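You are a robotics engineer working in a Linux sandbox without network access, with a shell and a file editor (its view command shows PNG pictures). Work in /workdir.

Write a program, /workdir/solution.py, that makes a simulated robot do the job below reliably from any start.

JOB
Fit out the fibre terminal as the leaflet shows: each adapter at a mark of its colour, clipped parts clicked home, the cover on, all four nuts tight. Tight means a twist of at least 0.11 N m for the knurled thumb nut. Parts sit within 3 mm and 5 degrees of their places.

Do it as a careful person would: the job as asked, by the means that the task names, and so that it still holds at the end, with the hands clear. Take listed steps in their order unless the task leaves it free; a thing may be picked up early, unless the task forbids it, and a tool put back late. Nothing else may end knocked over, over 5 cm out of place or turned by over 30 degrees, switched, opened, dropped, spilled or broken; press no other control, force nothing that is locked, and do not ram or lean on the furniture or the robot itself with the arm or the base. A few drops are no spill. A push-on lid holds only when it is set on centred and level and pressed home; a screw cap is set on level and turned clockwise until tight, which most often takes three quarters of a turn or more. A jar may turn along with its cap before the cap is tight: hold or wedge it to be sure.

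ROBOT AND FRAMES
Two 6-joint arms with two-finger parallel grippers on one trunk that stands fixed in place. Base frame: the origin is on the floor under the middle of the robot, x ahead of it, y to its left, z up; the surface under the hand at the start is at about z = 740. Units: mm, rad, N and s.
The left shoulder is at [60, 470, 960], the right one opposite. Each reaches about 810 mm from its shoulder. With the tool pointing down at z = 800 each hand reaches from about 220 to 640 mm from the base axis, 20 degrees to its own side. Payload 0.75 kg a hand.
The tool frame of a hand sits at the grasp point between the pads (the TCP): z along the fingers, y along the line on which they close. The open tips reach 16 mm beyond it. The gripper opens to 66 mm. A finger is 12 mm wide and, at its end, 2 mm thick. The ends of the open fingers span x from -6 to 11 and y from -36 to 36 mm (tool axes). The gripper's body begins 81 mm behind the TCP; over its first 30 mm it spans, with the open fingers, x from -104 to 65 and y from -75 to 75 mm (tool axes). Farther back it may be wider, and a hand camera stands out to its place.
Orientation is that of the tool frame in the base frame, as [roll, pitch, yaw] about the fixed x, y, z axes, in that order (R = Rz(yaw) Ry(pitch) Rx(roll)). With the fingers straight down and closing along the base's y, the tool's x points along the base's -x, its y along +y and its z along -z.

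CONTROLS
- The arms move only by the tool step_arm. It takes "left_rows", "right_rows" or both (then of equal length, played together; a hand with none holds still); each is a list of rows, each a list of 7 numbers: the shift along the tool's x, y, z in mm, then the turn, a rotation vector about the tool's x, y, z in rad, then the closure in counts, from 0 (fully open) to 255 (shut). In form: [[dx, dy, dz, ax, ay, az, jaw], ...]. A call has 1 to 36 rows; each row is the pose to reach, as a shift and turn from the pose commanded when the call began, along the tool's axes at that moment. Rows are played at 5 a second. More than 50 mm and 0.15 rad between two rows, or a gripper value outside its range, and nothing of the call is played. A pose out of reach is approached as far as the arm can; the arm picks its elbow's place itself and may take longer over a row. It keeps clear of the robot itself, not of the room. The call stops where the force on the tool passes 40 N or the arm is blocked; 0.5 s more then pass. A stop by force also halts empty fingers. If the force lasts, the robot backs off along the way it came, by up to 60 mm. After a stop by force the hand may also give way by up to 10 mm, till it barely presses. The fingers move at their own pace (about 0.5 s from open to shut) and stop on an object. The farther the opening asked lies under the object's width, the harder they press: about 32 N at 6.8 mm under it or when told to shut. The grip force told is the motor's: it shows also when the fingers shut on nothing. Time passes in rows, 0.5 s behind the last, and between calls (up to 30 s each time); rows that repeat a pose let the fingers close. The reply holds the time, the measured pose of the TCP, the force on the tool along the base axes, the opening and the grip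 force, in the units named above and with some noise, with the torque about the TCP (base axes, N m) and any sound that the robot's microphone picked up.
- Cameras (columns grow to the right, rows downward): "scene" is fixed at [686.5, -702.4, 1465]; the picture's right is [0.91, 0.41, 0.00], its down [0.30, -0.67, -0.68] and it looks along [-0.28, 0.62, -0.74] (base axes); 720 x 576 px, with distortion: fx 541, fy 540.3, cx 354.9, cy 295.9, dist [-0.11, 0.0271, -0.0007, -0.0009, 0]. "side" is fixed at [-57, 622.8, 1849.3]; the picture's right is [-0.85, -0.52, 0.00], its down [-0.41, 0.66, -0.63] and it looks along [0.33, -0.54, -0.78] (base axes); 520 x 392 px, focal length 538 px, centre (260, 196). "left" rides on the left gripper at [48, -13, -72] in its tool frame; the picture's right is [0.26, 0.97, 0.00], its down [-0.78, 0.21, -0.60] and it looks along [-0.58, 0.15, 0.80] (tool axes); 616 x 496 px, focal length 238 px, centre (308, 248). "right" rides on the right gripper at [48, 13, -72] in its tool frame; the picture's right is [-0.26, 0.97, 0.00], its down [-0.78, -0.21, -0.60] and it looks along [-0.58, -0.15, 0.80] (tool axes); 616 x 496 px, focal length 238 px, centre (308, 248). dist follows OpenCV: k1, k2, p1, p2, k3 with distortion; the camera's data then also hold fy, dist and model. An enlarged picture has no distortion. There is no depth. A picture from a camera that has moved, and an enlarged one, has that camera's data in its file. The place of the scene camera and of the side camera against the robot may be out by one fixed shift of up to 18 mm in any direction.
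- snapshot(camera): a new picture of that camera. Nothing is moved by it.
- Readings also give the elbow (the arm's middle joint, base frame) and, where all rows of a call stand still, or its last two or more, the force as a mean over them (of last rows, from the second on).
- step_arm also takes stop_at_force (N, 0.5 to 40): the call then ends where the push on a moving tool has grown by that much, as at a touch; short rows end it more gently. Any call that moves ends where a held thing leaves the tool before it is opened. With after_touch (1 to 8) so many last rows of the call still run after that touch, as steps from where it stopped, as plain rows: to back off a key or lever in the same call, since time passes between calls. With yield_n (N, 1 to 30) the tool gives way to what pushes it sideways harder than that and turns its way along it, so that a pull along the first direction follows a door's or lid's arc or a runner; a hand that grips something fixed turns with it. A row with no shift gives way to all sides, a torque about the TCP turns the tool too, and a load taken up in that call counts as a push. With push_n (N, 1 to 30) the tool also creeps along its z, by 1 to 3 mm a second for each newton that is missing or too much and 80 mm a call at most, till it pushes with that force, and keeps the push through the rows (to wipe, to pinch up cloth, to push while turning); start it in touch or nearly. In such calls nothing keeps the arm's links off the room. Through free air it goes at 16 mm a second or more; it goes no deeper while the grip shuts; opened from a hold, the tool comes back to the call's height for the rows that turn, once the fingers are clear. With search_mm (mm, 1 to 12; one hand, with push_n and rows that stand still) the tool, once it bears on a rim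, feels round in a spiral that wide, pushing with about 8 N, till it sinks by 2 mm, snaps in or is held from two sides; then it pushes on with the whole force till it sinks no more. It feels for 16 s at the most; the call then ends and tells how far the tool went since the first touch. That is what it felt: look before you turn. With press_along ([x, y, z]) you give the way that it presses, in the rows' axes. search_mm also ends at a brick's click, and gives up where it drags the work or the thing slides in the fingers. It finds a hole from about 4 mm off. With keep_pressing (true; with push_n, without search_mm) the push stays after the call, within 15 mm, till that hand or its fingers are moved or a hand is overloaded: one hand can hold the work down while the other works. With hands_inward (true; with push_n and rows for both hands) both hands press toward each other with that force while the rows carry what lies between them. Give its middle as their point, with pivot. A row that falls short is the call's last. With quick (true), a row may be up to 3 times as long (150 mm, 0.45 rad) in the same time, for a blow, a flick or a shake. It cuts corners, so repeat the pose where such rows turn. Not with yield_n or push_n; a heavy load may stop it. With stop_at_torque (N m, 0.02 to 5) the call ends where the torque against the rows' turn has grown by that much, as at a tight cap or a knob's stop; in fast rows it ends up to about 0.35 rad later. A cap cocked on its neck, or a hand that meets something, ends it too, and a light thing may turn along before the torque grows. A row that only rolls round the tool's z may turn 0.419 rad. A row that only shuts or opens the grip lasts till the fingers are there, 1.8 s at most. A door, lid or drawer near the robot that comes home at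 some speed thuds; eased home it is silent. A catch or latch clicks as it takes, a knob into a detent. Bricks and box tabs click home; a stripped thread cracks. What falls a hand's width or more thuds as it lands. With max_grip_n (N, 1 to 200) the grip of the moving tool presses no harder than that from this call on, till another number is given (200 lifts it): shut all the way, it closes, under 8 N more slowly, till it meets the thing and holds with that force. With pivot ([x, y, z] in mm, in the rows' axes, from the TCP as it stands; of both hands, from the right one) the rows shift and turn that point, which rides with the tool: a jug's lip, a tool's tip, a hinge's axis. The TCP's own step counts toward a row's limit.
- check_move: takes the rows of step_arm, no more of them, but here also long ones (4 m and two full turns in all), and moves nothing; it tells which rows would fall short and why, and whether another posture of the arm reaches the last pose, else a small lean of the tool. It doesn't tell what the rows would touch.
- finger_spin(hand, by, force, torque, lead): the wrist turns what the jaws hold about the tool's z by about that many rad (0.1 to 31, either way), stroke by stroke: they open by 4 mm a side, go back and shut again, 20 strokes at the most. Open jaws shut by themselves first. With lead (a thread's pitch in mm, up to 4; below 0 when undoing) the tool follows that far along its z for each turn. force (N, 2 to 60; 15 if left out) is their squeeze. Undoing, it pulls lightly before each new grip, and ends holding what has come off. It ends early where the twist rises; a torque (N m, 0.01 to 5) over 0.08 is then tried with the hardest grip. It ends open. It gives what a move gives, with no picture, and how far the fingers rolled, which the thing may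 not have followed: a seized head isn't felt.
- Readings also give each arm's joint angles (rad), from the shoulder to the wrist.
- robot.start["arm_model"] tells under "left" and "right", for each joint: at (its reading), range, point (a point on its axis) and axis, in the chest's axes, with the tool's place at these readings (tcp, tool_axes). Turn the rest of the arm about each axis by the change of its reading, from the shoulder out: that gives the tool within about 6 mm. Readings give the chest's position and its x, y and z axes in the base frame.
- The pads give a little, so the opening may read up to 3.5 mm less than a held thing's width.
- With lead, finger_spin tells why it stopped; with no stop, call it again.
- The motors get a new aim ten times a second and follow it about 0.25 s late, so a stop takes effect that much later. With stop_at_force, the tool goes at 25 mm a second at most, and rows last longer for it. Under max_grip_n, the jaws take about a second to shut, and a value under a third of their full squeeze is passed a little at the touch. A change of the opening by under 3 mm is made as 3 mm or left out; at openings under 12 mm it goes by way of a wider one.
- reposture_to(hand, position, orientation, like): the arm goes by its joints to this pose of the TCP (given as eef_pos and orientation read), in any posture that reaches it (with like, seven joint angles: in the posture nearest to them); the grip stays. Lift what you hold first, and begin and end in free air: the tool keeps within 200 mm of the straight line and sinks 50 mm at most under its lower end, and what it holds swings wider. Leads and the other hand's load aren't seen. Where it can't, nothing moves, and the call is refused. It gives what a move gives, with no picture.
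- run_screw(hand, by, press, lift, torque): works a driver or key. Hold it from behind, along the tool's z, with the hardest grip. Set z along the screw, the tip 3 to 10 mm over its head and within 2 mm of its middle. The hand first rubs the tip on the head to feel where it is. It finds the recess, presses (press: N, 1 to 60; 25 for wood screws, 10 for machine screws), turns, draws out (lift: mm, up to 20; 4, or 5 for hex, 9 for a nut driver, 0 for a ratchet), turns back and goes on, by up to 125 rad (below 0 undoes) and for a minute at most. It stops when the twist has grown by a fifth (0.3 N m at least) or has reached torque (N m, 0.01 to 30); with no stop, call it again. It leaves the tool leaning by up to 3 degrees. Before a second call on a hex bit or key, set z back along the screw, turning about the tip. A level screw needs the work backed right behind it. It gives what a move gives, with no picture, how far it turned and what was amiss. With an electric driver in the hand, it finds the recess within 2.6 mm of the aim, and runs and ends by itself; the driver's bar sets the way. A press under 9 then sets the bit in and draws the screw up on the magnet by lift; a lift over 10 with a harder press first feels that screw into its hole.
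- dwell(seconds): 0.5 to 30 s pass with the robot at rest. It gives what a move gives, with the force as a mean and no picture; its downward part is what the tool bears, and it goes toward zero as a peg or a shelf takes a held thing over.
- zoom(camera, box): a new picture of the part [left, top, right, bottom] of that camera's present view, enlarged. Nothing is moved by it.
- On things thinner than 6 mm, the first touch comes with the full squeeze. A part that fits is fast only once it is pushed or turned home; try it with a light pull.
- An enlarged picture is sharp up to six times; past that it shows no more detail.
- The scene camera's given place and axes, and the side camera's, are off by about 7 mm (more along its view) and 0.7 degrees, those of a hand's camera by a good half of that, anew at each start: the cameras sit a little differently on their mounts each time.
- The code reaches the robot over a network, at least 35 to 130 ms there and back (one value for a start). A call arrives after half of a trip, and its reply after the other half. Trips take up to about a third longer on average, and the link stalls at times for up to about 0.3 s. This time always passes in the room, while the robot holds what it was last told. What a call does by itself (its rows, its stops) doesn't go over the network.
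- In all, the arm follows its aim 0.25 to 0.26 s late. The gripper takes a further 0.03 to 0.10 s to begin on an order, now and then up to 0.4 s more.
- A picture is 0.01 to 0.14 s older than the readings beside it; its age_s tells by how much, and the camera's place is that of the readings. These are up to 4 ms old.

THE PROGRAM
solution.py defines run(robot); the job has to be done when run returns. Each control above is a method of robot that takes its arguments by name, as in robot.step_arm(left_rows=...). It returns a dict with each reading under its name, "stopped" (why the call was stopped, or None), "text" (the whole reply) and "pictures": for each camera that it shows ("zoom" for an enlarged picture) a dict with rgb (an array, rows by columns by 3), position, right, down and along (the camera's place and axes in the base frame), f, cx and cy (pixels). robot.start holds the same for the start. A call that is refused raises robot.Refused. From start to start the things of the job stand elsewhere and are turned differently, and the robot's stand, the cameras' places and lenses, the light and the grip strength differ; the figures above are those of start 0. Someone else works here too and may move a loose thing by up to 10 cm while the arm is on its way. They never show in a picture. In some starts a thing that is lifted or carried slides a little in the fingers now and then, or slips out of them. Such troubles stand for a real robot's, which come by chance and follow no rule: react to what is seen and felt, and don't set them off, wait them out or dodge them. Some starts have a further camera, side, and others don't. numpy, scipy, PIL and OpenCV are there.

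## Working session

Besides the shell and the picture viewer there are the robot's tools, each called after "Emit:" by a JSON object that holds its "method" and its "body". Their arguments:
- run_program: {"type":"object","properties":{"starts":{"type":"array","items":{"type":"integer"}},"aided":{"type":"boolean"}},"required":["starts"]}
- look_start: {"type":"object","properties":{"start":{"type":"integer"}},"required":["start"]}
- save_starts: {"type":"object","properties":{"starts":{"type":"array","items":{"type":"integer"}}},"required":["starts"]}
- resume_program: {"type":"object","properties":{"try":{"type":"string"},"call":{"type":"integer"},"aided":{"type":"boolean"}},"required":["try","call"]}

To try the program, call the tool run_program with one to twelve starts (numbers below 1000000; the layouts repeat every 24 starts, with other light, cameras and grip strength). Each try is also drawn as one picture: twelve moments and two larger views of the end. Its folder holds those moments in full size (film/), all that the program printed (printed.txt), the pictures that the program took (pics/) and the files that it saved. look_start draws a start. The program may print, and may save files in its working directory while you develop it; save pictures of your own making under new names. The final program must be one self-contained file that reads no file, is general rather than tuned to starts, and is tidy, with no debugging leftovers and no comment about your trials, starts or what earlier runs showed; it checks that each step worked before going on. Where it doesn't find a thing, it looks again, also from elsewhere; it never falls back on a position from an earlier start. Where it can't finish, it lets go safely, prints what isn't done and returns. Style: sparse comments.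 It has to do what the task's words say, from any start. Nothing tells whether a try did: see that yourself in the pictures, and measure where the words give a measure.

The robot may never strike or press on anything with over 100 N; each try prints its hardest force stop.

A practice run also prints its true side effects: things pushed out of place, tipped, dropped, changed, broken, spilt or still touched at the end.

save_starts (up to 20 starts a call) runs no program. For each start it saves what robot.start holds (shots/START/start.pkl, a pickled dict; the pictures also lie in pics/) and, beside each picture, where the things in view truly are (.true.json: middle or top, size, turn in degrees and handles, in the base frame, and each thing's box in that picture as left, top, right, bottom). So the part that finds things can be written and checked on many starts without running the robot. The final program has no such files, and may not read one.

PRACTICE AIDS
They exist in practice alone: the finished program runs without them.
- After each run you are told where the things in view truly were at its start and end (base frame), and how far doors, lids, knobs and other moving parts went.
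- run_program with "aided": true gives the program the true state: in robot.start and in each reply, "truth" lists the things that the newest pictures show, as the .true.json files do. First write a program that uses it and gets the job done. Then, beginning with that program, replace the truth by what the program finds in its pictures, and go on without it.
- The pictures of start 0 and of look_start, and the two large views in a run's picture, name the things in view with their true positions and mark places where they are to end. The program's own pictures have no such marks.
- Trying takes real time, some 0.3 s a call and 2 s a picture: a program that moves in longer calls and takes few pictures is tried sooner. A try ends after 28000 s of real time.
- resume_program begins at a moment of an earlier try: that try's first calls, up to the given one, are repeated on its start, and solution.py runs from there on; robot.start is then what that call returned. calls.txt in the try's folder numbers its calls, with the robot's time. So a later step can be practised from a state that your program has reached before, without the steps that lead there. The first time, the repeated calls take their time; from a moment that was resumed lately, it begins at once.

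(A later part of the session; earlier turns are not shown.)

```bash
cd /workdir; grep -n -v -e '^first' -e '^   dry' -e '^cal' runs/040_start15/printed.txt | cut -c1-200 | sed -n '1,330p' | tail -230
```

```text
145:  down [ 0.58 -0.03 -1.07]
146:pick spool right miss [-0.57  0.12  1.07] z 0.05 change [-3.76 -0.03  0.  ]
147:  opening 37.10 38.80
148:  shell 0.86 648 [ 0.   -0.13 -0.11 -0.22 -0.15  0.07]
149:  held 0.79 0.79 [-0.11 -0.03 -0.05 -0.37  0.24  0.04] [-0.13 -0.17  0.19 -0.39  0.3   0.01]
152:  tap [-0.18 -0.   15.  ] entry 14.30 [-1.3  0.1 10.4] []
153:  tap2 [-0.08 -0.09 14.98]
154:  shell 0.85 667 [ 0.35  0.56 -0.03  0.06 -0.04  0.17]
155:  held 0.83 0.81 [-0.04 -0.04 -0.07 -1.12  0.63  0.01] [-0.05  0.03 -0.04  0.1   0.18 -0.02]
160:  tap [-0.9  -0.44 14.92] entry 14.30 [-4.5 -2.5  9. ] []
161:  tap2 [-0.71 -0.6  14.85]
162:  shell 0.85 653 [ 0.42  0.5   0.13 -0.   -0.03  0.19]
163:  held 0.85 0.85 [-0.01 -0.05  0.02 -0.23  0.37 -0.02] [-0.02 -0.09  0.06 -0.33  0.45 -0.02]
166:  tap [-0.77 -0.11 14.89] entry 14.30 [-2.2 -1.2  7.6] []
167:  tap2 [-1.54  0.91 13.75]
168:  shell 0.85 656 [-0.51  0.44  0.38 -0.04  0.01  0.31]
169:  held 0.85 0.84 [-0.02 -0.02  0.03 -0.02  0.11 -0.01] [-0.02 -0.03  0.05 -0.07  0.07 -0.01]
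173:  tap [-1.51  0.12 14.42] entry 14.30 [-2.1 -0.1  7.2] []
174:  tap2 [-1.55  0.1  14.31]
175:  shell 0.84 651 [ 0.3   0.38 -0.13  0.07 -0.06  0.09]
176:  held 0.86 0.85 [-0.01 -0.04  0.03 -0.08 -0.02  0.02] [-0.01 -0.07  0.05 -0.16 -0.   -0.01]
181:  tap [-1.05  0.31 14.66] entry 14.30 [1.9 1.2 7.8] []
182:  tap2 [-0.96  0.2  14.39]
183:  shell 0.85 662 [ 0.11  0.26 -0.07  0.01 -0.03  0.14]
184:  held 0.84 0.82 [-0.01  0.03 -0.01  0.07  0.04 -0.01] [ 0.01 -0.01  0.03 -0.01 -0.3   0.01]
186:  tap [-1.17  0.55 14.71] entry 14.30 [3.5 1.6 8.8] []
187:  tap2 [-1.18  0.55 14.51]
188:  shell 0.84 653 [ 0.11  0.49 -0.19 -0.03 -0.    0.21]
189:  held 0.85 0.84 [-0.01 -0.03  0.02 -0.08  0.01  0.  ] [ 0.   -0.05  0.03 -0.14  0.03 -0.01]
191:  tap [-2.04  1.04 14.71] entry 14.30 [0.9 0.7 8.5] []
192:  tap2 [-1.98  0.88 14.62]
193:  shell 0.83 655 [-0.64 -1.06 -0.01 -0.26  0.17  0.1 ]
194:  held 0.84 0.84 [-0.01 -0.04  0.03 -0.06  0.03  0.  ] [ 0.01 -0.04  0.03 -0.1   0.01 -0.01]
198:  tap [-0.65  0.43 14.49] entry 14.30 [1.5 0.3 8.5] []
199:  tap2 [-0.62  0.46 14.27]
200:Trying again: the spool does not go in
201:  at call 365
202:  let go 63.10 62.80 [10.19 10.22 10.23 10.25 10.26]
209:  down [-0.16  0.22 -0.57]
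210:  down [-0.16  0.22 -0.57]
211:pick spool right miss [0.1  0.25 0.57] z -0.07 change [ 1.08  0.42 -0.  ]
212:  opening 37.10 38.80
213:  shell 0.85 662 [-0.04  0.97 -0.07 -0.04 -0.24  0.01]
214:  held 0.83 0.82 [-0.13 -0.6   0.59 -0.5   0.22  0.06] [-0.13 -0.74  0.78 -0.7   0.25 -0.01]
218:  tap [-1.27 -0.63 14.42] entry 14.30 [-2.8 -0.7  8.6] []
219:  tap2 [-1.23 -0.69 14.3 ]
220:  shell 0.85 656 [-0.64 -0.61  0.03 -0.17  0.08  0.21]
221:  held 0.83 0.82 [ 0.01 -0.14  0.07 -1.38 -0.04  0.01] [ 0.11 -0.28  0.5  -0.2  -0.05  0.  ]
224:  tap [-2.28 -1.01 14.3 ] entry 14.30 [-5.1 -2.1  7.6] []
225:  tap2 [-2.19 -1.09 14.25]
226:  shell 0.85 652 [ 0.56  1.17  0.2   0.17 -0.14  0.12]
227:  held 0.84 0.83 [ 0.05 -0.13  0.11 -0.59  0.24 -0.01] [ 0.05 -0.19  0.17 -0.74  0.25 -0.07]
233:  tap [-0.78  0.37 14.62] entry 14.30 [-4.9 -3.8  9.5] []
234:  tap2 [-0.65  0.28 14.43]
235:  shell 0.85 652 [ 0.06 -0.01  0.03  0.02  0.    0.09]
236:  held 0.84 0.84 [-0.05 -0.03  0.03 -0.02  0.23 -0.03] [-0.06 -0.03  0.04 -0.03  0.28 -0.02]
241:  tap [-1.07  0.28 14.58] entry 14.30 [-1.4 -0.8  8.7] []
242:  tap2 [-0.95 -0.03 14.41]
243:  shell 0.86 657 [-0.11 -0.02 -0.37 -0.11  0.1   0.08]
244:  held 0.84 0.83 [-0.02  0.02 -0.02  0.    0.02 -0.  ] [ 0.    0.02 -0.02 -0.05 -0.06 -0.05]
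248:  tap [-1.63  0.14 14.4 ] entry 14.30 [-5.8 -3.4  8.8] []
249:  tap2 [-1.77  0.75 14.2 ]
250:  shell 0.85 658 [ 0.4   1.16  0.18  0.22 -0.08  0.05]
251:  held 0.83 0.83 [-0.   -0.01  0.01  0.01  0.05 -0.01] [ 0.01 -0.02  0.03 -0.03  0.02  0.04]
254:  tap [-1.49  0.33 14.28] entry 14.30 [-5.2 -2.8  7.6] []
255:  tap2 [-1.91  0.93 13.82]
256:   F 4 [-1.82  0.66 13.85] [ 1.3  2.2 11.6] []
257:   rock [-1.58  1.63 14.1 ] [ 4.5  3.5 14.4] []
258:   wriggle 0 0 1 0.41
259:   wriggle 0 0 -1 0.31
260:   wriggle 0 1 1 0.13
261:   wriggle 0 1 -1 0.33
262:   wriggle 1 0 1 -0.83
263:   wriggle 1 0 -1 0.16
264:   wriggle 1 1 1 -0.96
265:   wriggle 1 1 -1 -1.33
266:  shell 0.85 646 [ 0.71  4.15 -0.15  0.19 -0.23  1.91]
267:  held 0.82 0.81 [ 0.08 -0.15  0.19 -0.34 -0.12  0.03] [ 0.14 -0.11  0.38  1.24 -0.64  0.04]
273:  tap [-0.76  0.12 13.61] entry 14.30 [-5.2 -2.4  8.5] []
274:  tap2 [-0.26  0.26 13.43]
275:  shell 0.85 670 [-0.52 -0.23  0.37 -0.14  0.09 -0.03]
276:  held 0.83 0.85 [-0.02  0.04 -0.02  0.09  0.06  0.01] [-0.03  0.16 -0.02  1.69 -0.28  0.06]
282:  tap [-1.12  0.37 12.81] entry 14.30 [-1.5 -1.2  7.4] []
283:  tap2 [-1.08  0.25 12.64]
284:  shell 0.84 653 [ 0.49  1.1   0.17  0.1  -0.11  0.01]
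285:  held 0.83 0.84 [ 0.02 -0.06  0.04 -0.23 -0.15  0.05] [ 0.05  0.03  0.11  1.44 -0.57  0.07]
291:  tap [-0.48  0.55 13.02] entry 14.30 [-2.3 -1.8  7. ] []
292:  tap2 [-0.49  0.54 12.82]
293:  shell 0.86 659 [ 0.13  0.57  0.17  0.07 -0.03 -0.02]
294:  held 0.84 0.82 [-0.03  0.05 -0.02  0.09  0.08 -0.03] [ 0.    0.16  0.05  1.86 -0.37  0.05]
296:  tap [-0.55  0.65 12.77] entry 14.30 [-0.9 -1.7  7.1] []
297:  tap2 [-0.5   0.62 12.52]
298:  shell 0.86 654 [-0.31 -0.02 -0.24  0.02  0.03  0.02]
299:  held 0.84 0.82 [ 0.01  0.03 -0.04  0.04 -0.04 -0.01] [ 0.03  0.13 -0.    1.75 -0.39  0.05]
302:  tap [-2.    0.86 13.07] entry 14.30 [ 0.  -1.5  6.4] []
303:  tap2 [-1.86  0.8  12.95]
304:   F 4 [-1.83  0.68 12.86] [ 7.5  3.7 12.5] []
305:   rock [-1.47  0.14 12.84] [ 5.5  3.2 13.4] []
306:   wriggle 0 0 1 -0.09
307:   wriggle 0 0 -1 -0.25
308:   wriggle 0 1 1 -0.18
309:   wriggle 0 1 -1 -0.33
310:   wriggle 1 0 1 -0.61
311:   wriggle 1 0 -1 0.48
312:   wriggle 1 1 1 0.70
313:   wriggle 1 1 -1 -0.41
314:  shell 0.85 644 [ 0.42  2.27  0.33  0.02 -0.08  0.07]
315:  held 0.83 0.84 [ 0.1  -0.07  0.14 -0.22 -0.26  0.05] [ 0.12 -0.02  0.25  1.44 -0.61  0.05]
321:  tap [-0.12 -0.62 12.8 ] entry 14.30 [-1.  -1.2  5. ] []
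322:  tap2 [ 0.61 -0.2  12.65]
323:  shell 0.86 657 [-0.04  0.35 -0.13  0.08  0.01 -0.05]
324:  held 0.83 0.83 [-0.01 -0.01  0.02 -0.01 -0.04  0.02] [ 0.04  0.08  0.12  1.71 -0.51  0.06]
330:  tap [-2.14  0.86 12.8 ] entry 14.30 [-0.7 -0.1  6.8] []
331:  tap2 [-1.52  1.5  12.73]
332:   F 4 [-1.37  1.5  12.58] [ 0.5 -0.1 11.4] []
333:   rock [-0.73  1.27 12.42] [ 4.8  3.6 12. ] []
334:   wriggle 0 0 1 -0.02
335:   wriggle 0 0 -1 -0.09
336:   wriggle 0 1 1 0.17
337:   wriggle 0 1 -1 -0.98
338:   wriggle 1 0 1 -2.36
339:   F 8 [-1.62  2.75  6.19] [-7.8 -3.7 12.4] []
340:   F 8 [-1.34  2.59  6.12] [-8.8 -5.8 16.1] []
341:   wriggle 0 0 1 0.25
342:   wriggle 0 0 -1 0.13
343:   wriggle 0 1 1 0.02
344:   wriggle 0 1 -1 -0.24
345:   wriggle 1 0 1 -0.84
346:   wriggle 1 0 -1 0.52
347:   wriggle 1 1 1 0.10
348:   wriggle 1 1 -1 -0.34
349:Trying again: the spool does not go home
350:  at call 592
351:  let go 61.90 61.60 [ 9.97 10.   10.02 10.04 10.05]
352:  differently [ 5.49  0.04 -0.    0.    0.   -0.  ]
356:  down [ 0.07 -0.25 -0.59]
357:  down [ 0.07 -0.25 -0.59]
358:pick spool right miss [ 0.26 -0.    0.59] z 0.05 change [-0.75  0.16  0.  ]
359:  opening 37.10 38.80
360:  shell 0.51 704 [-0.33  3.44 -3.34 -1.16 -0.75 -0.62]
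361:Trying again: the shell is not where it should be
362:  at call 608
363:  let go 63.10 63.20 [10.7 10.7 10.7 10.7 10.7]
365:  tumbled cover 0.96 [ 400.55 -314.96  753.07] [ 0.03 -0.    1.  ] True 1.00 -51.16 0.08
366:found cover 0.90 [ 400.55 -314.96  753.07] [ 0.03 -0.    1.  ]
367:  second look green adapter 0.82 0.94 [ 378.07 -206.68  745.  ]
368:found green adapter 0.90 [ 378.28 -206.71  745.  ] [-0. -0.  1.]
369:  second look grommet 0.60 0.69 [ 668.75 -295.27  745.45]
370:  second look grommet 0.57 0.57 [ 636.68 -137.45  750.45]
371:  tumbled grommet 0.32 [ 535.45 -310.64  788.46] [-0.16 -0.35  0.92] True 0.00 -10.31 0.06
372:  tumbled grommet 0.77 [ 563.62 -286.31  786.54] [-0.05  0.99  0.12] True 0.02 8.65 0.00
373:  tumbled grommet 0.44 [ 540.91 -304.54  782.88] [-0.89  0.41  0.21] True 0.05 -16.99 0.06
374:  tumbled grommet 0.56 [ 602.62 -214.86  816.01] [ 0.57 -0.18  0.8 ] True 0.00 32.02 0.00
375:  second look grommet 0.64 0.50 [ 668.82 -296.03  745.45]
376:  tumbled grommet 0.47 [ 616.96 -222.78  809.96] [-0.57  0.21  0.8 ] True 0.00 25.87 0.00
377:  tumbled grommet 0.50 [ 621.58 -213.94  766.36] [0.04 0.98 0.18] True 0.00 -11.79 0.28
378:  second look grommet 0.51 0.42 [ 674.04 -290.52  745.45]
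379:  tumbled grommet 0.67 [ 560.41 -237.99  776.9 ] [-0.99  0.03 -0.1 ] True 0.00 -8.38 0.00
380:  tumbled grommet 0.00 [ 534.04 -309.52  725.46] [-0.6   0.8   0.06] True 0.20 -72.50 0.94
381:  tumbled grommet 0.66 [ 602.69 -197.61  741.98] [-0.8   0.4   0.46] True 0.07 -39.56 0.50
382:  second look grommet 0.53 0.51 [ 636.92 -137.26  745.45]
383:  tumbled grommet 0.77 [ 504.67 -169.22  793.27] [-0.41 -0.9  -0.12] True 0.65 12.04 0.00
384:  tumbled grommet 0.56 [ 518.02 -310.24  810.13] [-0.98  0.12 -0.12] True 0.16 9.95 0.00
385:  tumbled grommet 0.49 [ 535.19 -300.05  815.44] [0.16 0.04 0.99] True 0.10 21.36 0.00
386:  second look grommet 0.51 0.44 [ 635.87 -138.    750.45]
387:  tumbled grommet 0.53 [ 534.37 -172.52  769.6 ] [0.09 0.99 0.14] True 0.08 -8.82 0.00
388:  tumbled grommet 0.63 [ 531.75 -156.81  770.41] [-0.08  0.99  0.15] True 0.14 -7.94 0.00
389:  tumbled grommet 0.54 [ 533.62 -155.74  758.2 ] [-0.08  0.98  0.15] True 0.13 -20.20 0.17
390:  second look grommet 0.55 0.67 [ 673.07 -292.77  745.45]
391:  second look grommet 0.54 0.51 [ 636.47 -137.08  745.45]
392:  tumbled grommet 0.80 [ 503.85 -170.17  792.61] [ 0.4   0.91 -0.13] True 0.61 11.45 0.00
393:  tumbled grommet 0.41 [ 506.5  -155.07  757.05] [0.22 0.04 0.97] True 0.70 -41.03 0.83
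394:  tumbled grommet 0.72 [ 506.76 -161.1   773.15] [ 0.36  0.92 -0.13] True 0.63 -23.38 0.17
395:  second look grommet 0.54 0.49 [ 673.95 -291.33  745.45]
396:  second look grommet 0.53 0.52 [ 636.53 -137.47  745.45]
397:  second look grommet 0.51 0.47 [ 637.34 -138.24  745.45]
398:  second look grommet 0.60 0.50 [ 635.7  -137.05  745.45]
399:  second look grommet 0.61 0.45 [ 640.13 -135.92  745.45]
400:  second look grommet 0.64 0.45 [ 638.63 -136.97  747.5 ]
401:  second look grommet 0.54 0.46 [ 636.2  -137.01  750.45]
402:  second look grommet 0.61 0.40 [ 636.66 -131.3   750.45]
403:  second look grommet 0.48 0.52 [243.87  10.5  750.45]
404:  second look grommet 0.46 0.43 [243.13 -21.45 750.45]
405:  second look grommet 0.50 0.42 [242.76 157.12 750.45]
406:  second look grommet 0.50 0.42 [628.05 463.   745.45]
407:  second look grommet 0.49 0.41 [630.59 450.5  745.45]
408:  second look grommet 0.47 0.39 [626.99 486.64 750.45]
409:found grommet 0.66 [ 668.67 -295.33  745.45] [0. 1. 0.]
413:  down [0.4  0.57 0.66]
414:  down [0.4  0.57 0.66]
415:pick cover right miss [-0.4   0.57 -0.67] z 0.00 change [2.68 0.   0.15]
416:  opening 15.60 16.00
417:INJECTED drop cover row 16 of 27 [448.7, -105.9, 869.9] in shell [-166.9    42.9   127.93]
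418:Trying again: the arm was stopped on its way
419:  at call 760
420:  let go 26.00 26.10 [113.93 113.94 113.94 113.95 113.95]
421:  tumbled cover 0.96 [ 442.8  -169.57  774.69] [ 0.21 -0.06  0.97] True 0.00 -37.56 0.03
422:  tumbled cover 0.40 [650.7  -58.82 790.91] [ 0.24 -0.    0.97] True 0.66 -44.01 0.05
423:  tumbled cover 0.73 [ 440.17 -168.45  759.6 ] [0.08 0.04 1.  ] True 0.96 -57.10 0.10
424:  tumbled cover 0.87 [ 442.66 -168.39  776.3 ] [0.19 0.01 0.98] True 0.94 -39.40 0.03
425:found cover 0.81 [ 442.66 -168.39  776.3 ] [0.19 0.01 0.98]
428:  down [-0.58  1.2   1.96]
429:  down [0.3  0.78 0.42]
430:pick cover right miss [-0.43  0.38 -0.74] z 0.00 change [ 1.   -2.1   0.16]
431:  opening 16.80 16.00
432:  let go 41.60 41.30 [46.93 47.33 47.67 47.94 48.14]
435:  down [-1.33 -0.77 -2.39]
436:  down [-1.33 -0.77 -2.39]
437:pick spool right miss [ 1.53 -0.    2.39] z 0.12 change [0.43 1.01 0.  ]
438:  opening 37.80 38.80
439:  shell 0.08 767 [-24.03  18.98  -0.86   0.02  -0.13  -5.15]
440:Trying again: the shell is not where it should be
441:  at call 792
442:  let go 63.80 64.00 [8.02 8.05 8.07 8.09 8.1 ]
460:Trying again: the shell is nowhere to be seen
461:  at call 813
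479:Trying again: the shell is nowhere to be seen
480:  at call 828
498:Trying again: the shell is nowhere to be seen
499:  at call 843
517:Trying again: the shell is nowhere to be seen
518:  at call 858
519:Stopped: the shell is nowhere to be seen
520:Not done: spool, spool, splitter, blue adapter, blue adapter, green adapter, green adapter, blue adapter, green adapter, grommet, grommet, clamp, nut, nut, deck, holder, holder, cover, nut, nut
521:END real 2188.67
522:
523:
524:
525:
526:
```

View /workdir/runs/040_start15/film.png

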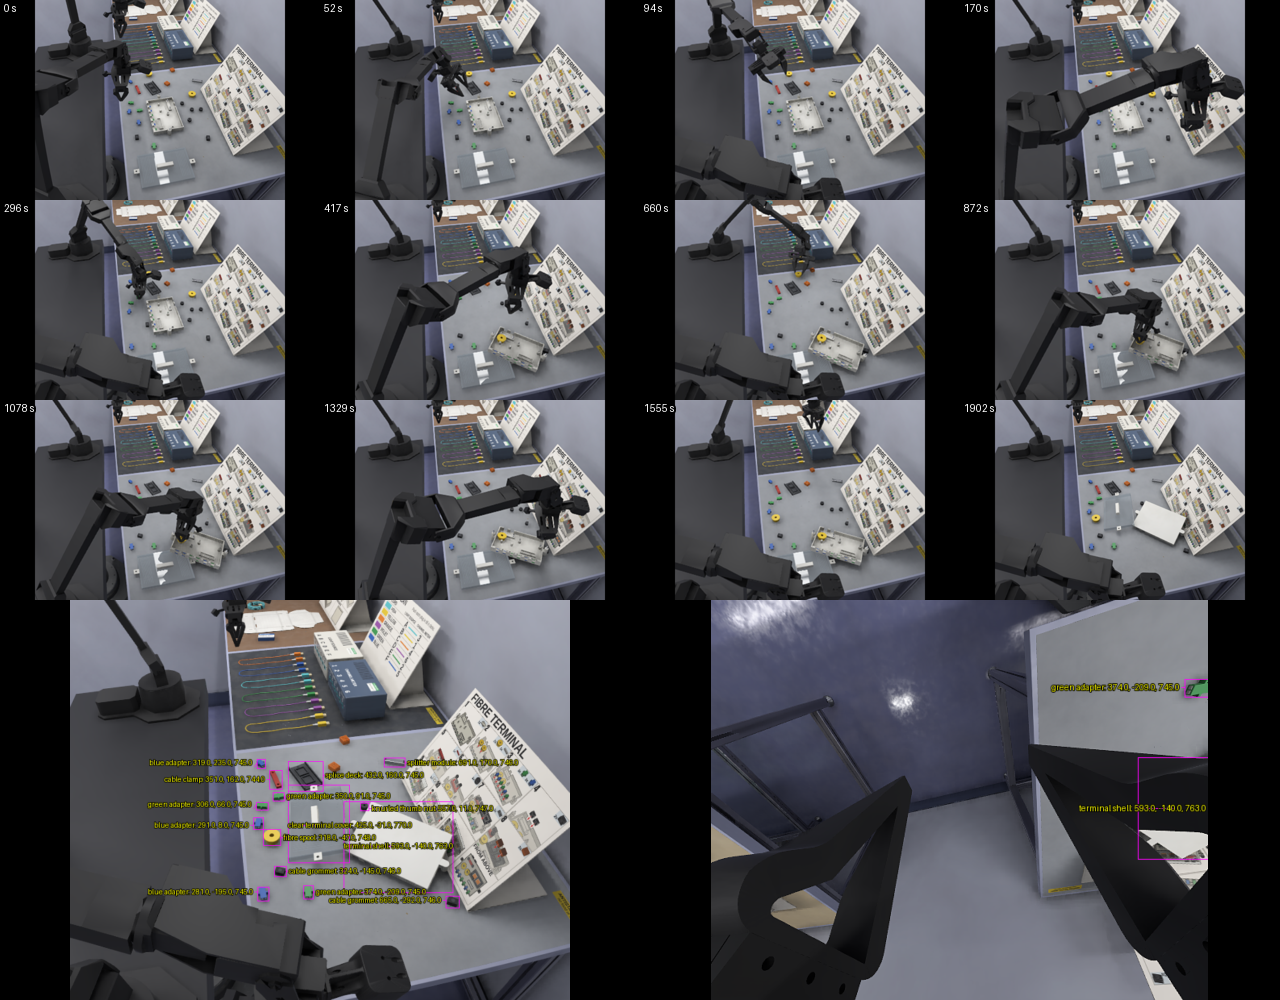

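```bash
cd /workdir; grep -n -v -e '^first' -e '^cal' runs/040_start15/printed.txt | cut -c1-220 | sed -n '/=== site 0/,+50p'; sed -n '112,150p' runs/040_start15/calls.txt | cut -c1-220
```

```text
73:=== site 0 spool call 113 t 329.60 real 473.50 cpu 83.03 rss 288
74:   dry [-0.58 -0.14 -0.36 -0.13  0.13  0.21]
75:  down [-1.38 -1.3   0.15]
76:  down [-1.38 -1.3   0.15]
77:pick spool left miss [-1.3  -1.38 -0.15] z 0.10 change [ 0.24  0.12 -0.  ]
78:  opening 36.70 38.80
79:INJECTED drop spool row 27 of 32 [318.3, -56.1, 817.3] in shell [-80.29 -11.68  77.73]
80:Trying again: the arm was stopped on its way
81:  at call 121
82:  let go 26.00 26.10 [57.54 57.55 57.55 57.56 57.56]
83:  tumbled spool 0.84 [355.81 -33.68 759.53] [-0.21  0.48  0.85] True 1.00 -1.71 0.00
84:found spool 0.78 [355.81 -33.68 759.53] [-0.21  0.48  0.85]
85:   dry [-0.83 -2.27 -0.17  0.14  0.04 -0.24]
86:   dry [ 1.28  0.16 -1.    0.15  0.27  0.2 ]
87:   dry [-0.59  1.06  0.61  0.07 -0.03  0.16]
88:  down [-0.38  1.84 -2.08]
89:  down [-0.38  1.84 -2.08]
90:pick spool right miss [-0.59  1.8   2.07] z 0.00 change [ 0.64  0.29 -0.63]
91:  opening 36.70 38.80
92:  let go 61.50 61.20 [21.6  21.63 21.66 21.68 21.7 ]
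93:Trying again: the spool is not where it should be
94:  at call 142
95:  tumbled spool 0.99 [ 493.05 -211.67  771.29] [-0.11  0.06  0.99] True 1.00 20.55 0.00
96:  tumbled spool 0.99 [ 493.07 -211.62  771.57] [-0.12 -0.05  0.99] True 1.00 20.78 0.00
97:  tumbled spool 0.98 [ 494.22 -212.32  772.22] [ 0.01 -0.09  1.  ] True 0.00 22.12 0.00
98:  tumbled spool 0.99 [ 494.23 -212.42  771.89] [-0.1  -0.01  0.99] True 0.00 21.53 0.00
99:  tumbled spool 0.91 [ 492.4  -211.85  772.4 ] [ 0.03 -0.12  0.99] True 1.00 21.69 0.00
100:  second look spool 0.47 0.42 [ 503.19 -214.09  748.43]
101:  tumbled spool 0.90 [ 492.7  -210.88  770.76] [-0.11  0.09  0.99] True 1.00 19.70 0.00
102:  tumbled spool 0.92 [ 493.6  -211.27  771.32] [ 0.06 -0.12  0.99] True 1.00 20.45 0.00
103:  second look spool 0.49 0.47 [ 503.92 -216.78  748.43]
104:  second look spool 0.53 0.42 [ 503.6  -210.21  748.43]
105:  second look spool 0.50 0.43 [ 502.29 -216.02  748.42]
106:  second look spool 0.50 0.49 [ 498.21 -204.14  748.43]
107:  second look spool 0.51 0.47 [ 504.81 -217.19  748.43]
108:carry spool 1 -40.00 [488. 260.]
109:   dry [-1.85  2.36 -1.01 -0.2  -0.52 -0.56]
110:   dry [ 2.42 -0.99  1.5   0.21 -0.16 -0.12]
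111:   dry [ 2.13 -1.1   0.89  0.16 -0.09  0.06]
112:  down [-1.44  0.95 -1.64]
113:  down [-1.44  0.95 -1.64]
114:pick spool left miss [ 2.23 -0.78  0.26] z 0.31 change [ 0.87  1.28 -0.  ]
115:  opening 37.80 38.80
116:  let go 63.80 64.00 [11.32 11.32 11.32 11.32 11.32]
117:   dry [-2.25  1.57 -0.75  0.03 -0.27  0.16]
118:   dry [ 0.86  1.08 -0.38 -0.11 -0.16  0.04]
119:   dry [ 3.28 -1.34  2.61 -0.16  0.44 -0.1 ]
120:  down [-1.06 -1.64  1.01]
121:  down [ 0.18  0.53 -0.12]
122:pick spool left miss [-0.03  0.56  0.12] z 0.05 change [ 3.25 -2.18 -0.  ]
123:  opening 37.10 38.80
112 329.6 s step_arm
113 329.7 s snapshot
114 335.1 s step_arm
115 340.0 s step_arm
116 340.2 s zoom
117 342.4 s step_arm
118 344.3 s step_arm
119 345.7 s step_arm
120 352.1 s step_arm
121 353.5 s step_arm
122 354.4 s reposture_to
123 356.1 s step_arm
124 357.8 s step_arm
125 364.1 s step_arm
126 367.1 s step_arm
127 372.2 s step_arm
128 372.4 s zoom
129 373.3 s zoom
130 381.6 s step_arm
131 381.8 s zoom
132 384.1 s step_arm
133 386.1 s step_arm
134 388.1 s step_arm
135 390.0 s step_arm
136 396.1 s step_arm
137 400.8 s step_arm
138 402.9 s step_arm
139 404.4 s step_arm
140 405.9 s step_arm
141 411.5 s step_arm
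142 411.7 s zoom
143 417.5 s step_arm
144 417.6 s zoom
145 418.5 s zoom
146 424.1 s zoom
147 431.4 s step_arm
148 431.5 s zoom
149 432.4 s zoom
150 435.5 s zoom
```

```bash
cd /workdir; grep -n -v -e '^first' -e '^cal' runs/040_start28/printed.txt | cut -c1-200 | sed -n '/=== site 2/,/=== site 3/p' | head -90
```

```text
137:=== site 2 splitter call 226 t 528.60 real 661.33 cpu 95.66 rss 289
138:carry splitter 1 30.00 [404.   8.]
139:   dry [ -6.52  -6.   -29.71   3.18  -2.12  -0.41]
140:   dry [ -9.33  -6.4  -24.85   5.67  -4.3    1.35]
141:   dry [ -7.3   -7.11 -20.09   7.11  -5.21   0.71]
142:  [234 step_arm] ['stopped in row 6 (left hand): the force on the tool passed its limit at 55 N (the readings are from after the stop); the commanded pose is now the measured one']
143:  down [17.65  4.79 29.68]
144:  down [17.65  4.79 29.68]
145:Trying again: the fingers did not get round the splitter
146:  at call 236
147:carry splitter 1 30.00 [404.   8.]
148:   dry [  6.31 -10.58 -14.54   1.7   -1.16   0.91]
149:   dry [ 7.47 -6.56 -8.15  2.15 -1.7   1.63]
150:   dry [ 7.47 -6.11 -5.33  2.45 -2.06  1.28]
151:  [242 step_arm] ['stopped in row 5 (left hand): the force on the tool passed its limit at 43 N (the readings are from after the stop); the commanded pose is now the measured one']
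152:  down [ 4.34 -9.04 24.45]
153:  down [ 4.34 -9.04 24.45]
154:Trying again: the fingers did not get round the splitter
155:  at call 244
156:carry splitter 1 -38.00 [440. -16.]
157:   dry [-2.2   2.31 -1.24 -0.48 -0.45 -0.07]
158:   dry [-1.85 -0.47  1.25 -0.48 -0.74  0.1 ]
159:   dry [-1.81  0.37  0.03 -0.24 -0.93  0.25]
160:  down [-0.34  0.12  0.21]
161:  down [-0.34  0.12  0.21]
162:pick splitter left miss [-0.24 -0.33 -0.07] z -0.20 change [0.5  0.   1.93]
163:  opening 54.90 56.00
164:  let go 66.00 65.80 [4.11 4.11 4.11 4.11 4.11]
165:   dry [ 1.8   1.67  4.64 -0.18 -0.19  0.09]
166:   dry [-1.92  0.05  2.57 -0.59 -0.35  0.09]
167:   dry [-0.79 -1.48 -0.86 -0.28 -0.03 -0.33]
168:  down [0.27 0.85 1.64]
169:  down [-0.43  1.11  3.39]
170:Trying again: the fingers did not get round the splitter
171:  at call 269
172:carry splitter 1 -12.00 [272. -52.]
173:   dry [ 1.47  3.4   4.6  -0.32  0.08  0.05]
174:   dry [-2.03 -1.92 -4.56 -0.28  0.06  0.15]
175:   dry [ 0.59 -0.9   2.19 -0.2  -0.04  0.28]
176:  down [ 1.07 -2.16  3.67]
177:  down [-0.32  0.6  -1.87]
178:pick splitter left miss [0.85 0.48 1.73] z 0.69 change [-1.81 -0.06  0.  ]
179:  opening 10.80 12.00
180:  let go 21.80 21.70 [-11.69  -5.83   0.99   7.18   7.18]
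181:   dry [-1.83 -1.78  1.21 -0.11 -0.23 -0.23]
182:   dry [ 2.41 -0.89 -0.03 -0.03  0.14  0.31]
183:   dry [ 1.53 -1.45  1.13  0.07  0.1   0.13]
184:  down [-2.17 -1.66 -2.02]
185:  down [-2.17 -1.66 -2.02]
186:pick splitter right miss [2.19 1.63 2.02] z -0.47 change [-0.63  0.46  0.  ]
187:  opening 10.80 12.00
188:  shell 0.91 613 [-0.31  0.32  0.2   0.02 -0.03 -0.05]
189:  held 0.76 0.81 [-0.85  0.73 -0.12  1.36  0.38 -1.47] [-0.96  0.15 -0.31  0.75  0.63 -0.43]
190:   dry [-1.49 -0.51  1.51 -0.01 -0.12 -0.06]
191:   dry [-0.59 -0.51  0.81  0.15  0.09 -0.02]
192:   dry [ 0.09 -1.46  0.95  0.5   0.25  0.01]
193:   dry [-1.15  1.84 -1.25 -0.02 -0.05  0.07]
194:   dry [ 1.16 -1.67  0.6   0.33  0.    0.07]
195:  tap [ 0.75 -0.49  4.86] entry 5.80 [-7.7 -6.7  9.7] []
196:  tap2 [ 0.15 -0.09  2.01]
197:   F 4 [-0.02  0.05  1.91] [-5.1 -4.3 14.8] []
198:  [306 step_arm] ['heard: snap']
199:   F 8 [ 0.04 -0.19  0.79] [-6.6 -4.9 16.9] ['heard: snap']
200:  let go 30.80 30.80 [2.02 5.56 5.61 5.65 5.68]
201:  shell 0.85 920 [-0.32  0.14  0.16 -0.15  0.04  0.1 ]
202:=== site 3 blue adapter call 309 t 710.50 real 820.69 cpu 104.04 rss 289
```

```bash
cd /workdir; grep -n -v -e '^first' -e '^cal' -e '   dry' runs/040_start28/printed.txt | cut -c1-170 | sed -n '/=== site 6/,/=== site 9/p' | grep -v -e '  down' -e 'let go' -e opening | head -220
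```

```text
280:=== site 6 green adapter call 402 t 868.20 real 963.98 cpu 110.60 rss 289
285:pick green adapter right miss [ 0.41  0.24 -0.49] z -1.53 change [ 0.06 -0.11 -0.  ]
287:  shell 0.85 844 [-0.8   0.09  0.17 -0.08  0.34  0.23]
288:  held 0.96 0.95 [ 1.42 -0.42 -0.61 -0.63 -2.4   0.11] [ 1.81 -0.51 -1.13 -0.76 -3.17  0.08]
292:  tap [-0.49  2.58  8.2 ] entry 10.70 [-1.5 -1.4  7.5] []
293:   F 4 [-0.7   2.83  8.12] [-4.2 -2.8 17.7] []
294:   rock [-1.07  3.56  8.2 ] [ 1.1  0.6 18.9] []
295:   wriggle 0 0 1 0.02
296:   wriggle 0 0 -1 -0.16
297:   wriggle 0 1 1 -0.24
298:   wriggle 0 1 -1 -0.59
299:   wriggle 1 0 1 -0.35
300:   wriggle 1 0 -1 -0.01
301:   wriggle 1 1 1 0.20
302:   wriggle 1 1 -1 -0.16
303:  shell 0.87 822 [0.09 0.43 0.04 0.01 0.04 0.  ]
304:  held 0.92 0.89 [ 0.24 -0.11 -0.23 -0.39 -0.86 -0.35] [ 0.38 -0.15 -0.43 -0.48 -1.16 -0.41]
310:  tap [0.92 1.87 7.25] entry 10.70 [-0.4 -0.5  8.6] []
311:   F 4 [0.88 1.99 7.19] [-3.7 -2.8 16.1] []
312:   rock [0.43 4.85 7.14] [-0.3 -1.5 20.1] []
313:   wriggle 0 0 1 0.20
314:   wriggle 0 0 -1 -0.22
315:   wriggle 0 1 1 -0.21
316:   wriggle 0 1 -1 -0.08
317:   wriggle 1 0 1 0.15
318:   wriggle 1 0 -1 0.10
319:   wriggle 1 1 1 -0.46
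320:   wriggle 1 1 -1 0.32
321:  shell 0.87 833 [ 0.2   0.52 -0.19 -0.   -0.03  0.04]
322:  held 0.93 0.91 [ 0.07 -0.04 -0.08 -0.18  0.11 -0.02] [ 0.11 -0.05 -0.16 -0.27  0.13 -0.11]
328:  tap [-0.52  2.41  8.08] entry 10.70 [-5.  -4.   5.6] []
329:   F 4 [-0.71  2.47  7.86] [-7.3 -6.4 17.2] []
330:   rock [-1.08  3.54  7.68] [-3.  -3.7 17.5] []
331:   wriggle 0 0 1 0.34
332:   wriggle 0 0 -1 -0.48
333:   wriggle 0 1 1 -0.53
334:   wriggle 0 1 -1 -0.61
335:   wriggle 1 0 1 -0.13
336:   wriggle 1 0 -1 -0.16
337:   wriggle 1 1 1 -0.71
338:   wriggle 1 1 -1 0.05
339:Trying again: the green adapter does not go home
340:  at call 515
347:pick green adapter right miss [ 0.79 -1.2   0.25] z -1.54 change [ 2.15 -0.51  0.  ]
349:  shell 0.87 842 [0.1  0.49 0.2  0.01 0.04 0.05]
350:  held 0.98 0.96 [ 1.84 -0.4  -0.59 -0.34 -2.41  0.05] [ 2.24 -0.48 -1.13 -0.41 -3.21  0.11]
356:  tap [-1.04  1.91  8.34] entry 10.70 [-2.8 -2.4  5.8] []
357:  tap2 [-1.35  2.4   8.24]
358:   F 4 [-1.41  2.32  8.41] [-3.7 -3.9 16.5] []
359:   rock [-1.94  4.03  7.97] [-2.4 -1.7 16.6] []
360:   wriggle 0 0 1 0.12
361:   wriggle 0 0 -1 0.02
362:   wriggle 0 1 1 -10.47
363:   F 8 [-1.36  4.64 -2.65] [-2.1 -2.8 20.1] []
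364:   F 12 [-1.49  4.73 -2.81] [ 1.4  2.  23.5] []
365:   F 16 [-1.48  4.68 -2.87] [-0.6 -0.1 25.5] []
366:   F 20 [-1.56  4.75 -3.07] [ 1.3  1.4 29.6] []
367:   F 24 [-1.69  4.71 -3.03] [ 0.7  1.5 33.6] []
368:Trying again: the green adapter does not click, so it is upside down
369:  at call 553
371:carry green adapter 1 12.00 [284.   8.]
377:pick green adapter left miss [1.62 1.84 0.99] z -1.10 change [1.19 0.32 0.  ]
385:pick green adapter right miss [-0.5   0.07 -0.63] z -2.54 change [ 1.78 -0.95  0.  ]
387:  shell 0.84 865 [-0.45 -2.08 -0.05 -0.05  0.02 -0.46]
388:  held 0.95 0.93 [ 0.69 -0.34 -0.79 -0.54 -2.16 -0.24] [ 1.24 -0.46 -1.61 -0.58 -2.85 -0.17]
394:  tap [-0.05  0.64  6.91] entry 10.70 [-0.1 -0.2  7.2] []
395:   F 4 [-1.58  0.04  2.9 ] [-2.4 -2.9 10.4] []
396:   F 4 [-1.37  0.17  1.73] [-2.2 -4.3 14.7] []
397:  [589 step_arm] ['heard: snap']
398:   F 4 [-1.48  0.24 -1.71] [-1.2 -0.2 10.8] ['heard: snap']
400:  shell 0.88 920 [-0.13  0.4   0.57 -0.04 -0.01  0.01]
401:=== site 7 blue adapter call 592 t 1161.80 real 1238.80 cpu 120.31 rss 289
405:pick blue adapter right miss [ 0.45 -0.54  1.49] z -2.05 change [ 0.44 -0.55 -0.  ]
407:  shell 0.82 757 [ 0.08 -0.02 -0.08  0.15  0.2  -0.11]
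408:  held 0.96 0.93 [-2.72  0.39 -0.74 -0.28  2.17 -0.2 ] [-3.25  0.48 -1.44 -0.38  2.97 -0.16]
411:  tap [-0.32  1.72  8.33] entry 10.70 [-6.1 -3.5  7.7] []
412:  tap2 [-0.65  2.59  8.24]
413:   F 4 [-0.99  2.97  8.27] [-6.8 -4.7 15.9] []
414:   rock [-0.71  1.92 -2.34] [5.9 5.3 2.8] []
415:   F 8 [-1.01  2.12 -2.87] [-2.7 -0.2 21.6] []
416:   F 12 [-1.13  2.24 -3.21] [-8.6 -6.  23.4] []
417:   F 16 [-1.24  2.39 -3.18] [-3.9 -1.9 27.2] []
418:   F 20 [-1.34  2.43 -3.41] [-0.5  0.7 29.3] []
419:   F 24 [-1.41  2.59 -3.59] [-1.1  1.3 33.2] []
420:Trying again: the blue adapter does not click, so it is upside down
421:  at call 615
423:carry blue adapter 2 30.00 [341.35  75.76]
429:pick blue adapter left miss [ 0.02 -1.89 -0.9 ] z -1.93 change [-0.75  0.04  0.  ]
432:carry blue adapter 1 30.00 [296.  -4.]
433:  differently [ 2.59  0.   -3.85  0.    0.   -0.  ]
434:carry blue adapter 1 30.00 [296.  -4.]
440:pick blue adapter left miss [-0.56  0.27 -0.25] z -0.86 change [ 0.28  0.   -0.11]
448:pick blue adapter right miss [ 0.11 -0.69  0.86] z -2.77 change [-0.53 -2.18  0.  ]
450:  shell 0.78 789 [ 0.21 -3.32 -0.46 -0.1  -0.02 -1.17]
451:  held 0.95 0.92 [ 1.99 -0.4  -1.38 -0.16  2.51 -0.05] [ 2.73 -0.39 -2.    0.08 -2.84  0.1 ]
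454:  tap [-0.79  1.53  7.78] entry 10.70 [1.4 0.5 3. ] []
455:   F 4 [-0.91  1.56  7.59] [-0.5 -1.1 14.4] []
456:   rock [-0.92  1.71  7.33] [ 2.   0.5 14.9] []
457:   wriggle 0 0 1 0.10
458:   wriggle 0 0 -1 -0.10
459:   wriggle 0 1 1 0.03
460:   wriggle 0 1 -1 0.05
461:   wriggle 1 0 1 0.25
462:   wriggle 1 0 -1 0.23
463:   wriggle 1 1 1 -0.41
464:   wriggle 1 1 -1 0.51
465:  shell 0.83 763 [0.15 0.34 0.1  0.11 0.   0.06]
466:  held 0.95 0.94 [ 0.31 -0.14 -0.52 -0.13  1.69 -0.35] [ 0.71 -0.18 -0.49 -0.42 -4.29 -0.4 ]
472:  tap [-0.86  1.04  7.2 ] entry 10.70 [-2.2 -4.   6.1] []
473:   F 4 [-1.02  1.47  7.13] [-5.3 -4.4 14.6] []
474:   rock [-1.31  3.29  6.79] [-1.6 -0.6 15.7] []
475:   wriggle 0 0 1 0.12
476:   wriggle 0 0 -1 -0.02
477:   wriggle 0 1 1 -0.10
478:   wriggle 0 1 -1 -0.12
479:   wriggle 1 0 1 0.20
480:   wriggle 1 0 -1 -10.14
481:   F 8 [-1.93 -1.24 -3.93] [-2.4 -1.1 21.2] []
482:   F 12 [-2.06 -1.2  -4.07] [-5.  -4.7 25.5] []
483:   F 16 [-2.15 -1.11 -4.11] [-1.9 -2.9 30. ] []
484:   F 20 [-2.18 -1.07 -4.19] [-6.5 -7.7 32.8] []
485:   F 24 [-2.17 -1.08 -4.34] [-4.7 -5.8 35.2] []
486:Trying again: the blue adapter does not click, so it is upside down
487:  at call 728
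489:carry blue adapter 2 30.00 [316.35  40.58]
495:pick blue adapter left miss [ 0.38 -0.49 -0.71] z -2.18 change [-1.46 -0.44  0.  ]
498:carry blue adapter 1 -38.00 [296.  -4.]
503:pick blue adapter left miss [ 1.89  0.91 -0.26] z -1.75 change [-3.8   0.    0.23]
506:  differently [ 1.11  6.24  0.    0.   -0.    0.01]
512:pick blue adapter right miss [-0.93 -0.56  0.55] z -2.53 change [-0.   -0.14 -0.  ]
514:  shell 0.82 776 [ 0.64  0.62  0.35  0.15 -0.04 -0.23]
515:  held 0.98 0.97 [ 1.39 -0.4  -0.76 -0.34 -2.3  -0.56] [ 1.86 -0.5  -1.42 -0.36 -3.03 -0.5 ]
521:  tap [-0.8  -0.56  6.86] entry 10.70 [-2.8 -3.5  4.1] []
522:   F 4 [-1.27 -0.86  2.65] [-2.7 -3.6 11.4] []
523:  [784 step_arm] ['heard: snap']
524:   F 4 [-1.25 -0.68 -2.22] [-2.9 -3.2 11.2] ['heard: snap']
526:  shell 0.87 831 [-0.26 -0.75 -0.08 -0.28  0.14  0.01]
527:=== site 8 green adapter call 787 t 1536.30 real 1577.84 cpu 133.49 rss 289
528:carry green adapter 2 30.00 [ 299.9  -223.13]
534:pick green adapter right miss [0.67 0.49 1.02] z -1.04 change [1.27 1.71 0.  ]
537:carry green adapter 1 -38.00 [ 344. -244.]
538:  differently [-0.81 -0.   -6.    0.    0.03 -0.  ]
539:carry green adapter 1 -38.00 [ 344. -244.]
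545:pick green adapter right miss [ 0.22 -0.11  0.47] z -1.69 change [0.5  0.   0.14]
553:pick green adapter right miss [ 0.02  0.8  -0.88] z -1.83 change [-2.23 -2.89  0.  ]
555:  shell 0.81 728 [ 0.05  0.19 -0.27  0.22 -0.06 -0.08]
556:  held 0.94 0.95 [-1.21  0.47 -1.03  0.55 -2.09  0.18] [-1.67  0.52 -1.17  0.96  3.46  0.19]
562:  tap [0.03 0.11 7.6 ] entry 10.70 [-4.5 -3.   5.3] []
563:   F 4 [-0.26  0.46  7.37] [-8.7 -7.3 17.1] []
564:   rock [-0.47  0.73  7.34] [-0.9 -0.5 18.7] []
565:   wriggle 0 0 1 0.07
566:   wriggle 0 0 -1 0.06
567:   wriggle 0 1 1 0.09
568:   wriggle 0 1 -1 0.17
569:   wriggle 1 0 1 -9.94
570:   F 8 [-2.16 -0.53 -3.2 ] [-6.  -5.7 19.3] []
571:   F 12 [-2.32 -0.39 -3.47] [-3.6 -2.2 23.1] []
572:   F 16 [-2.39 -0.35 -3.72] [-4.  -3.5 26.7] []
573:   F 20 [-2.64 -0.39 -3.55] [-2.9 -3.7 30.8] []
574:   F 24 [-2.63 -0.4  -3.64] [-2.8 -2.2 33.7] []
575:Trying again: the green adapter does not click, so it is upside down
576:  at call 856
578:carry green adapter 2 30.00 [ 334.73 -260.19]
584:pick green adapter right miss [ 2.16 -0.22  1.21] z -1.35 change [-1.71  1.02  0.  ]
587:carry green adapter 1 30.00 [ 296. -208.]
593:pick green adapter right miss [ 0.24 -0.28 -0.9 ] z -0.83 change [-0.24  0.   -3.54]
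601:pick green adapter right miss [ 0.34 -0.52 -0.47] z -1.58 change [ 0.85  0.74 -0.  ]
603:  shell 0.82 712 [ 0.68  0.54  0.21  0.19 -0.07 -0.16]
604:  held 0.97 0.97 [-1.74  0.41 -0.61  0.41  2.26 -0.22] [-2.12  0.48 -1.11  0.46  3.   -0.21]
610:  tap [-0.31  1.38  8.74] entry 10.70 [-1.8 -0.7  7.2] []
611:  tap2 [-1.16  2.78  8.63]
612:  shell 0.82 712 [-0.25 -0.72 -0.18 -0.16 -0.03 -0.01]
613:  held 0.91 0.90 [-0.18  0.07 -0.24  0.29  0.51 -0.02] [-0.32  0.11 -0.45  0.3   0.71 -0.02]
619:  tap [-0.37 -0.76  6.95] entry 10.70 [-1.9 -2.8  3. ] []
620:   F 4 [-1.6  -0.7   2.54] [-2.6 -3.3  8.7] []
621:  [916 step_arm] ['heard: snap']
622:   F 4 [-1.85 -0.86 -2.31] [-3.6 -4.3  9.6] ['heard: snap']
624:  shell 0.87 770 [-0.04 -0.15  0.19 -0.24  0.09 -0.13]
625:=== site 9 grommet call 919 t 1774.50 real 1788.56 cpu 142.75 rss 289
```

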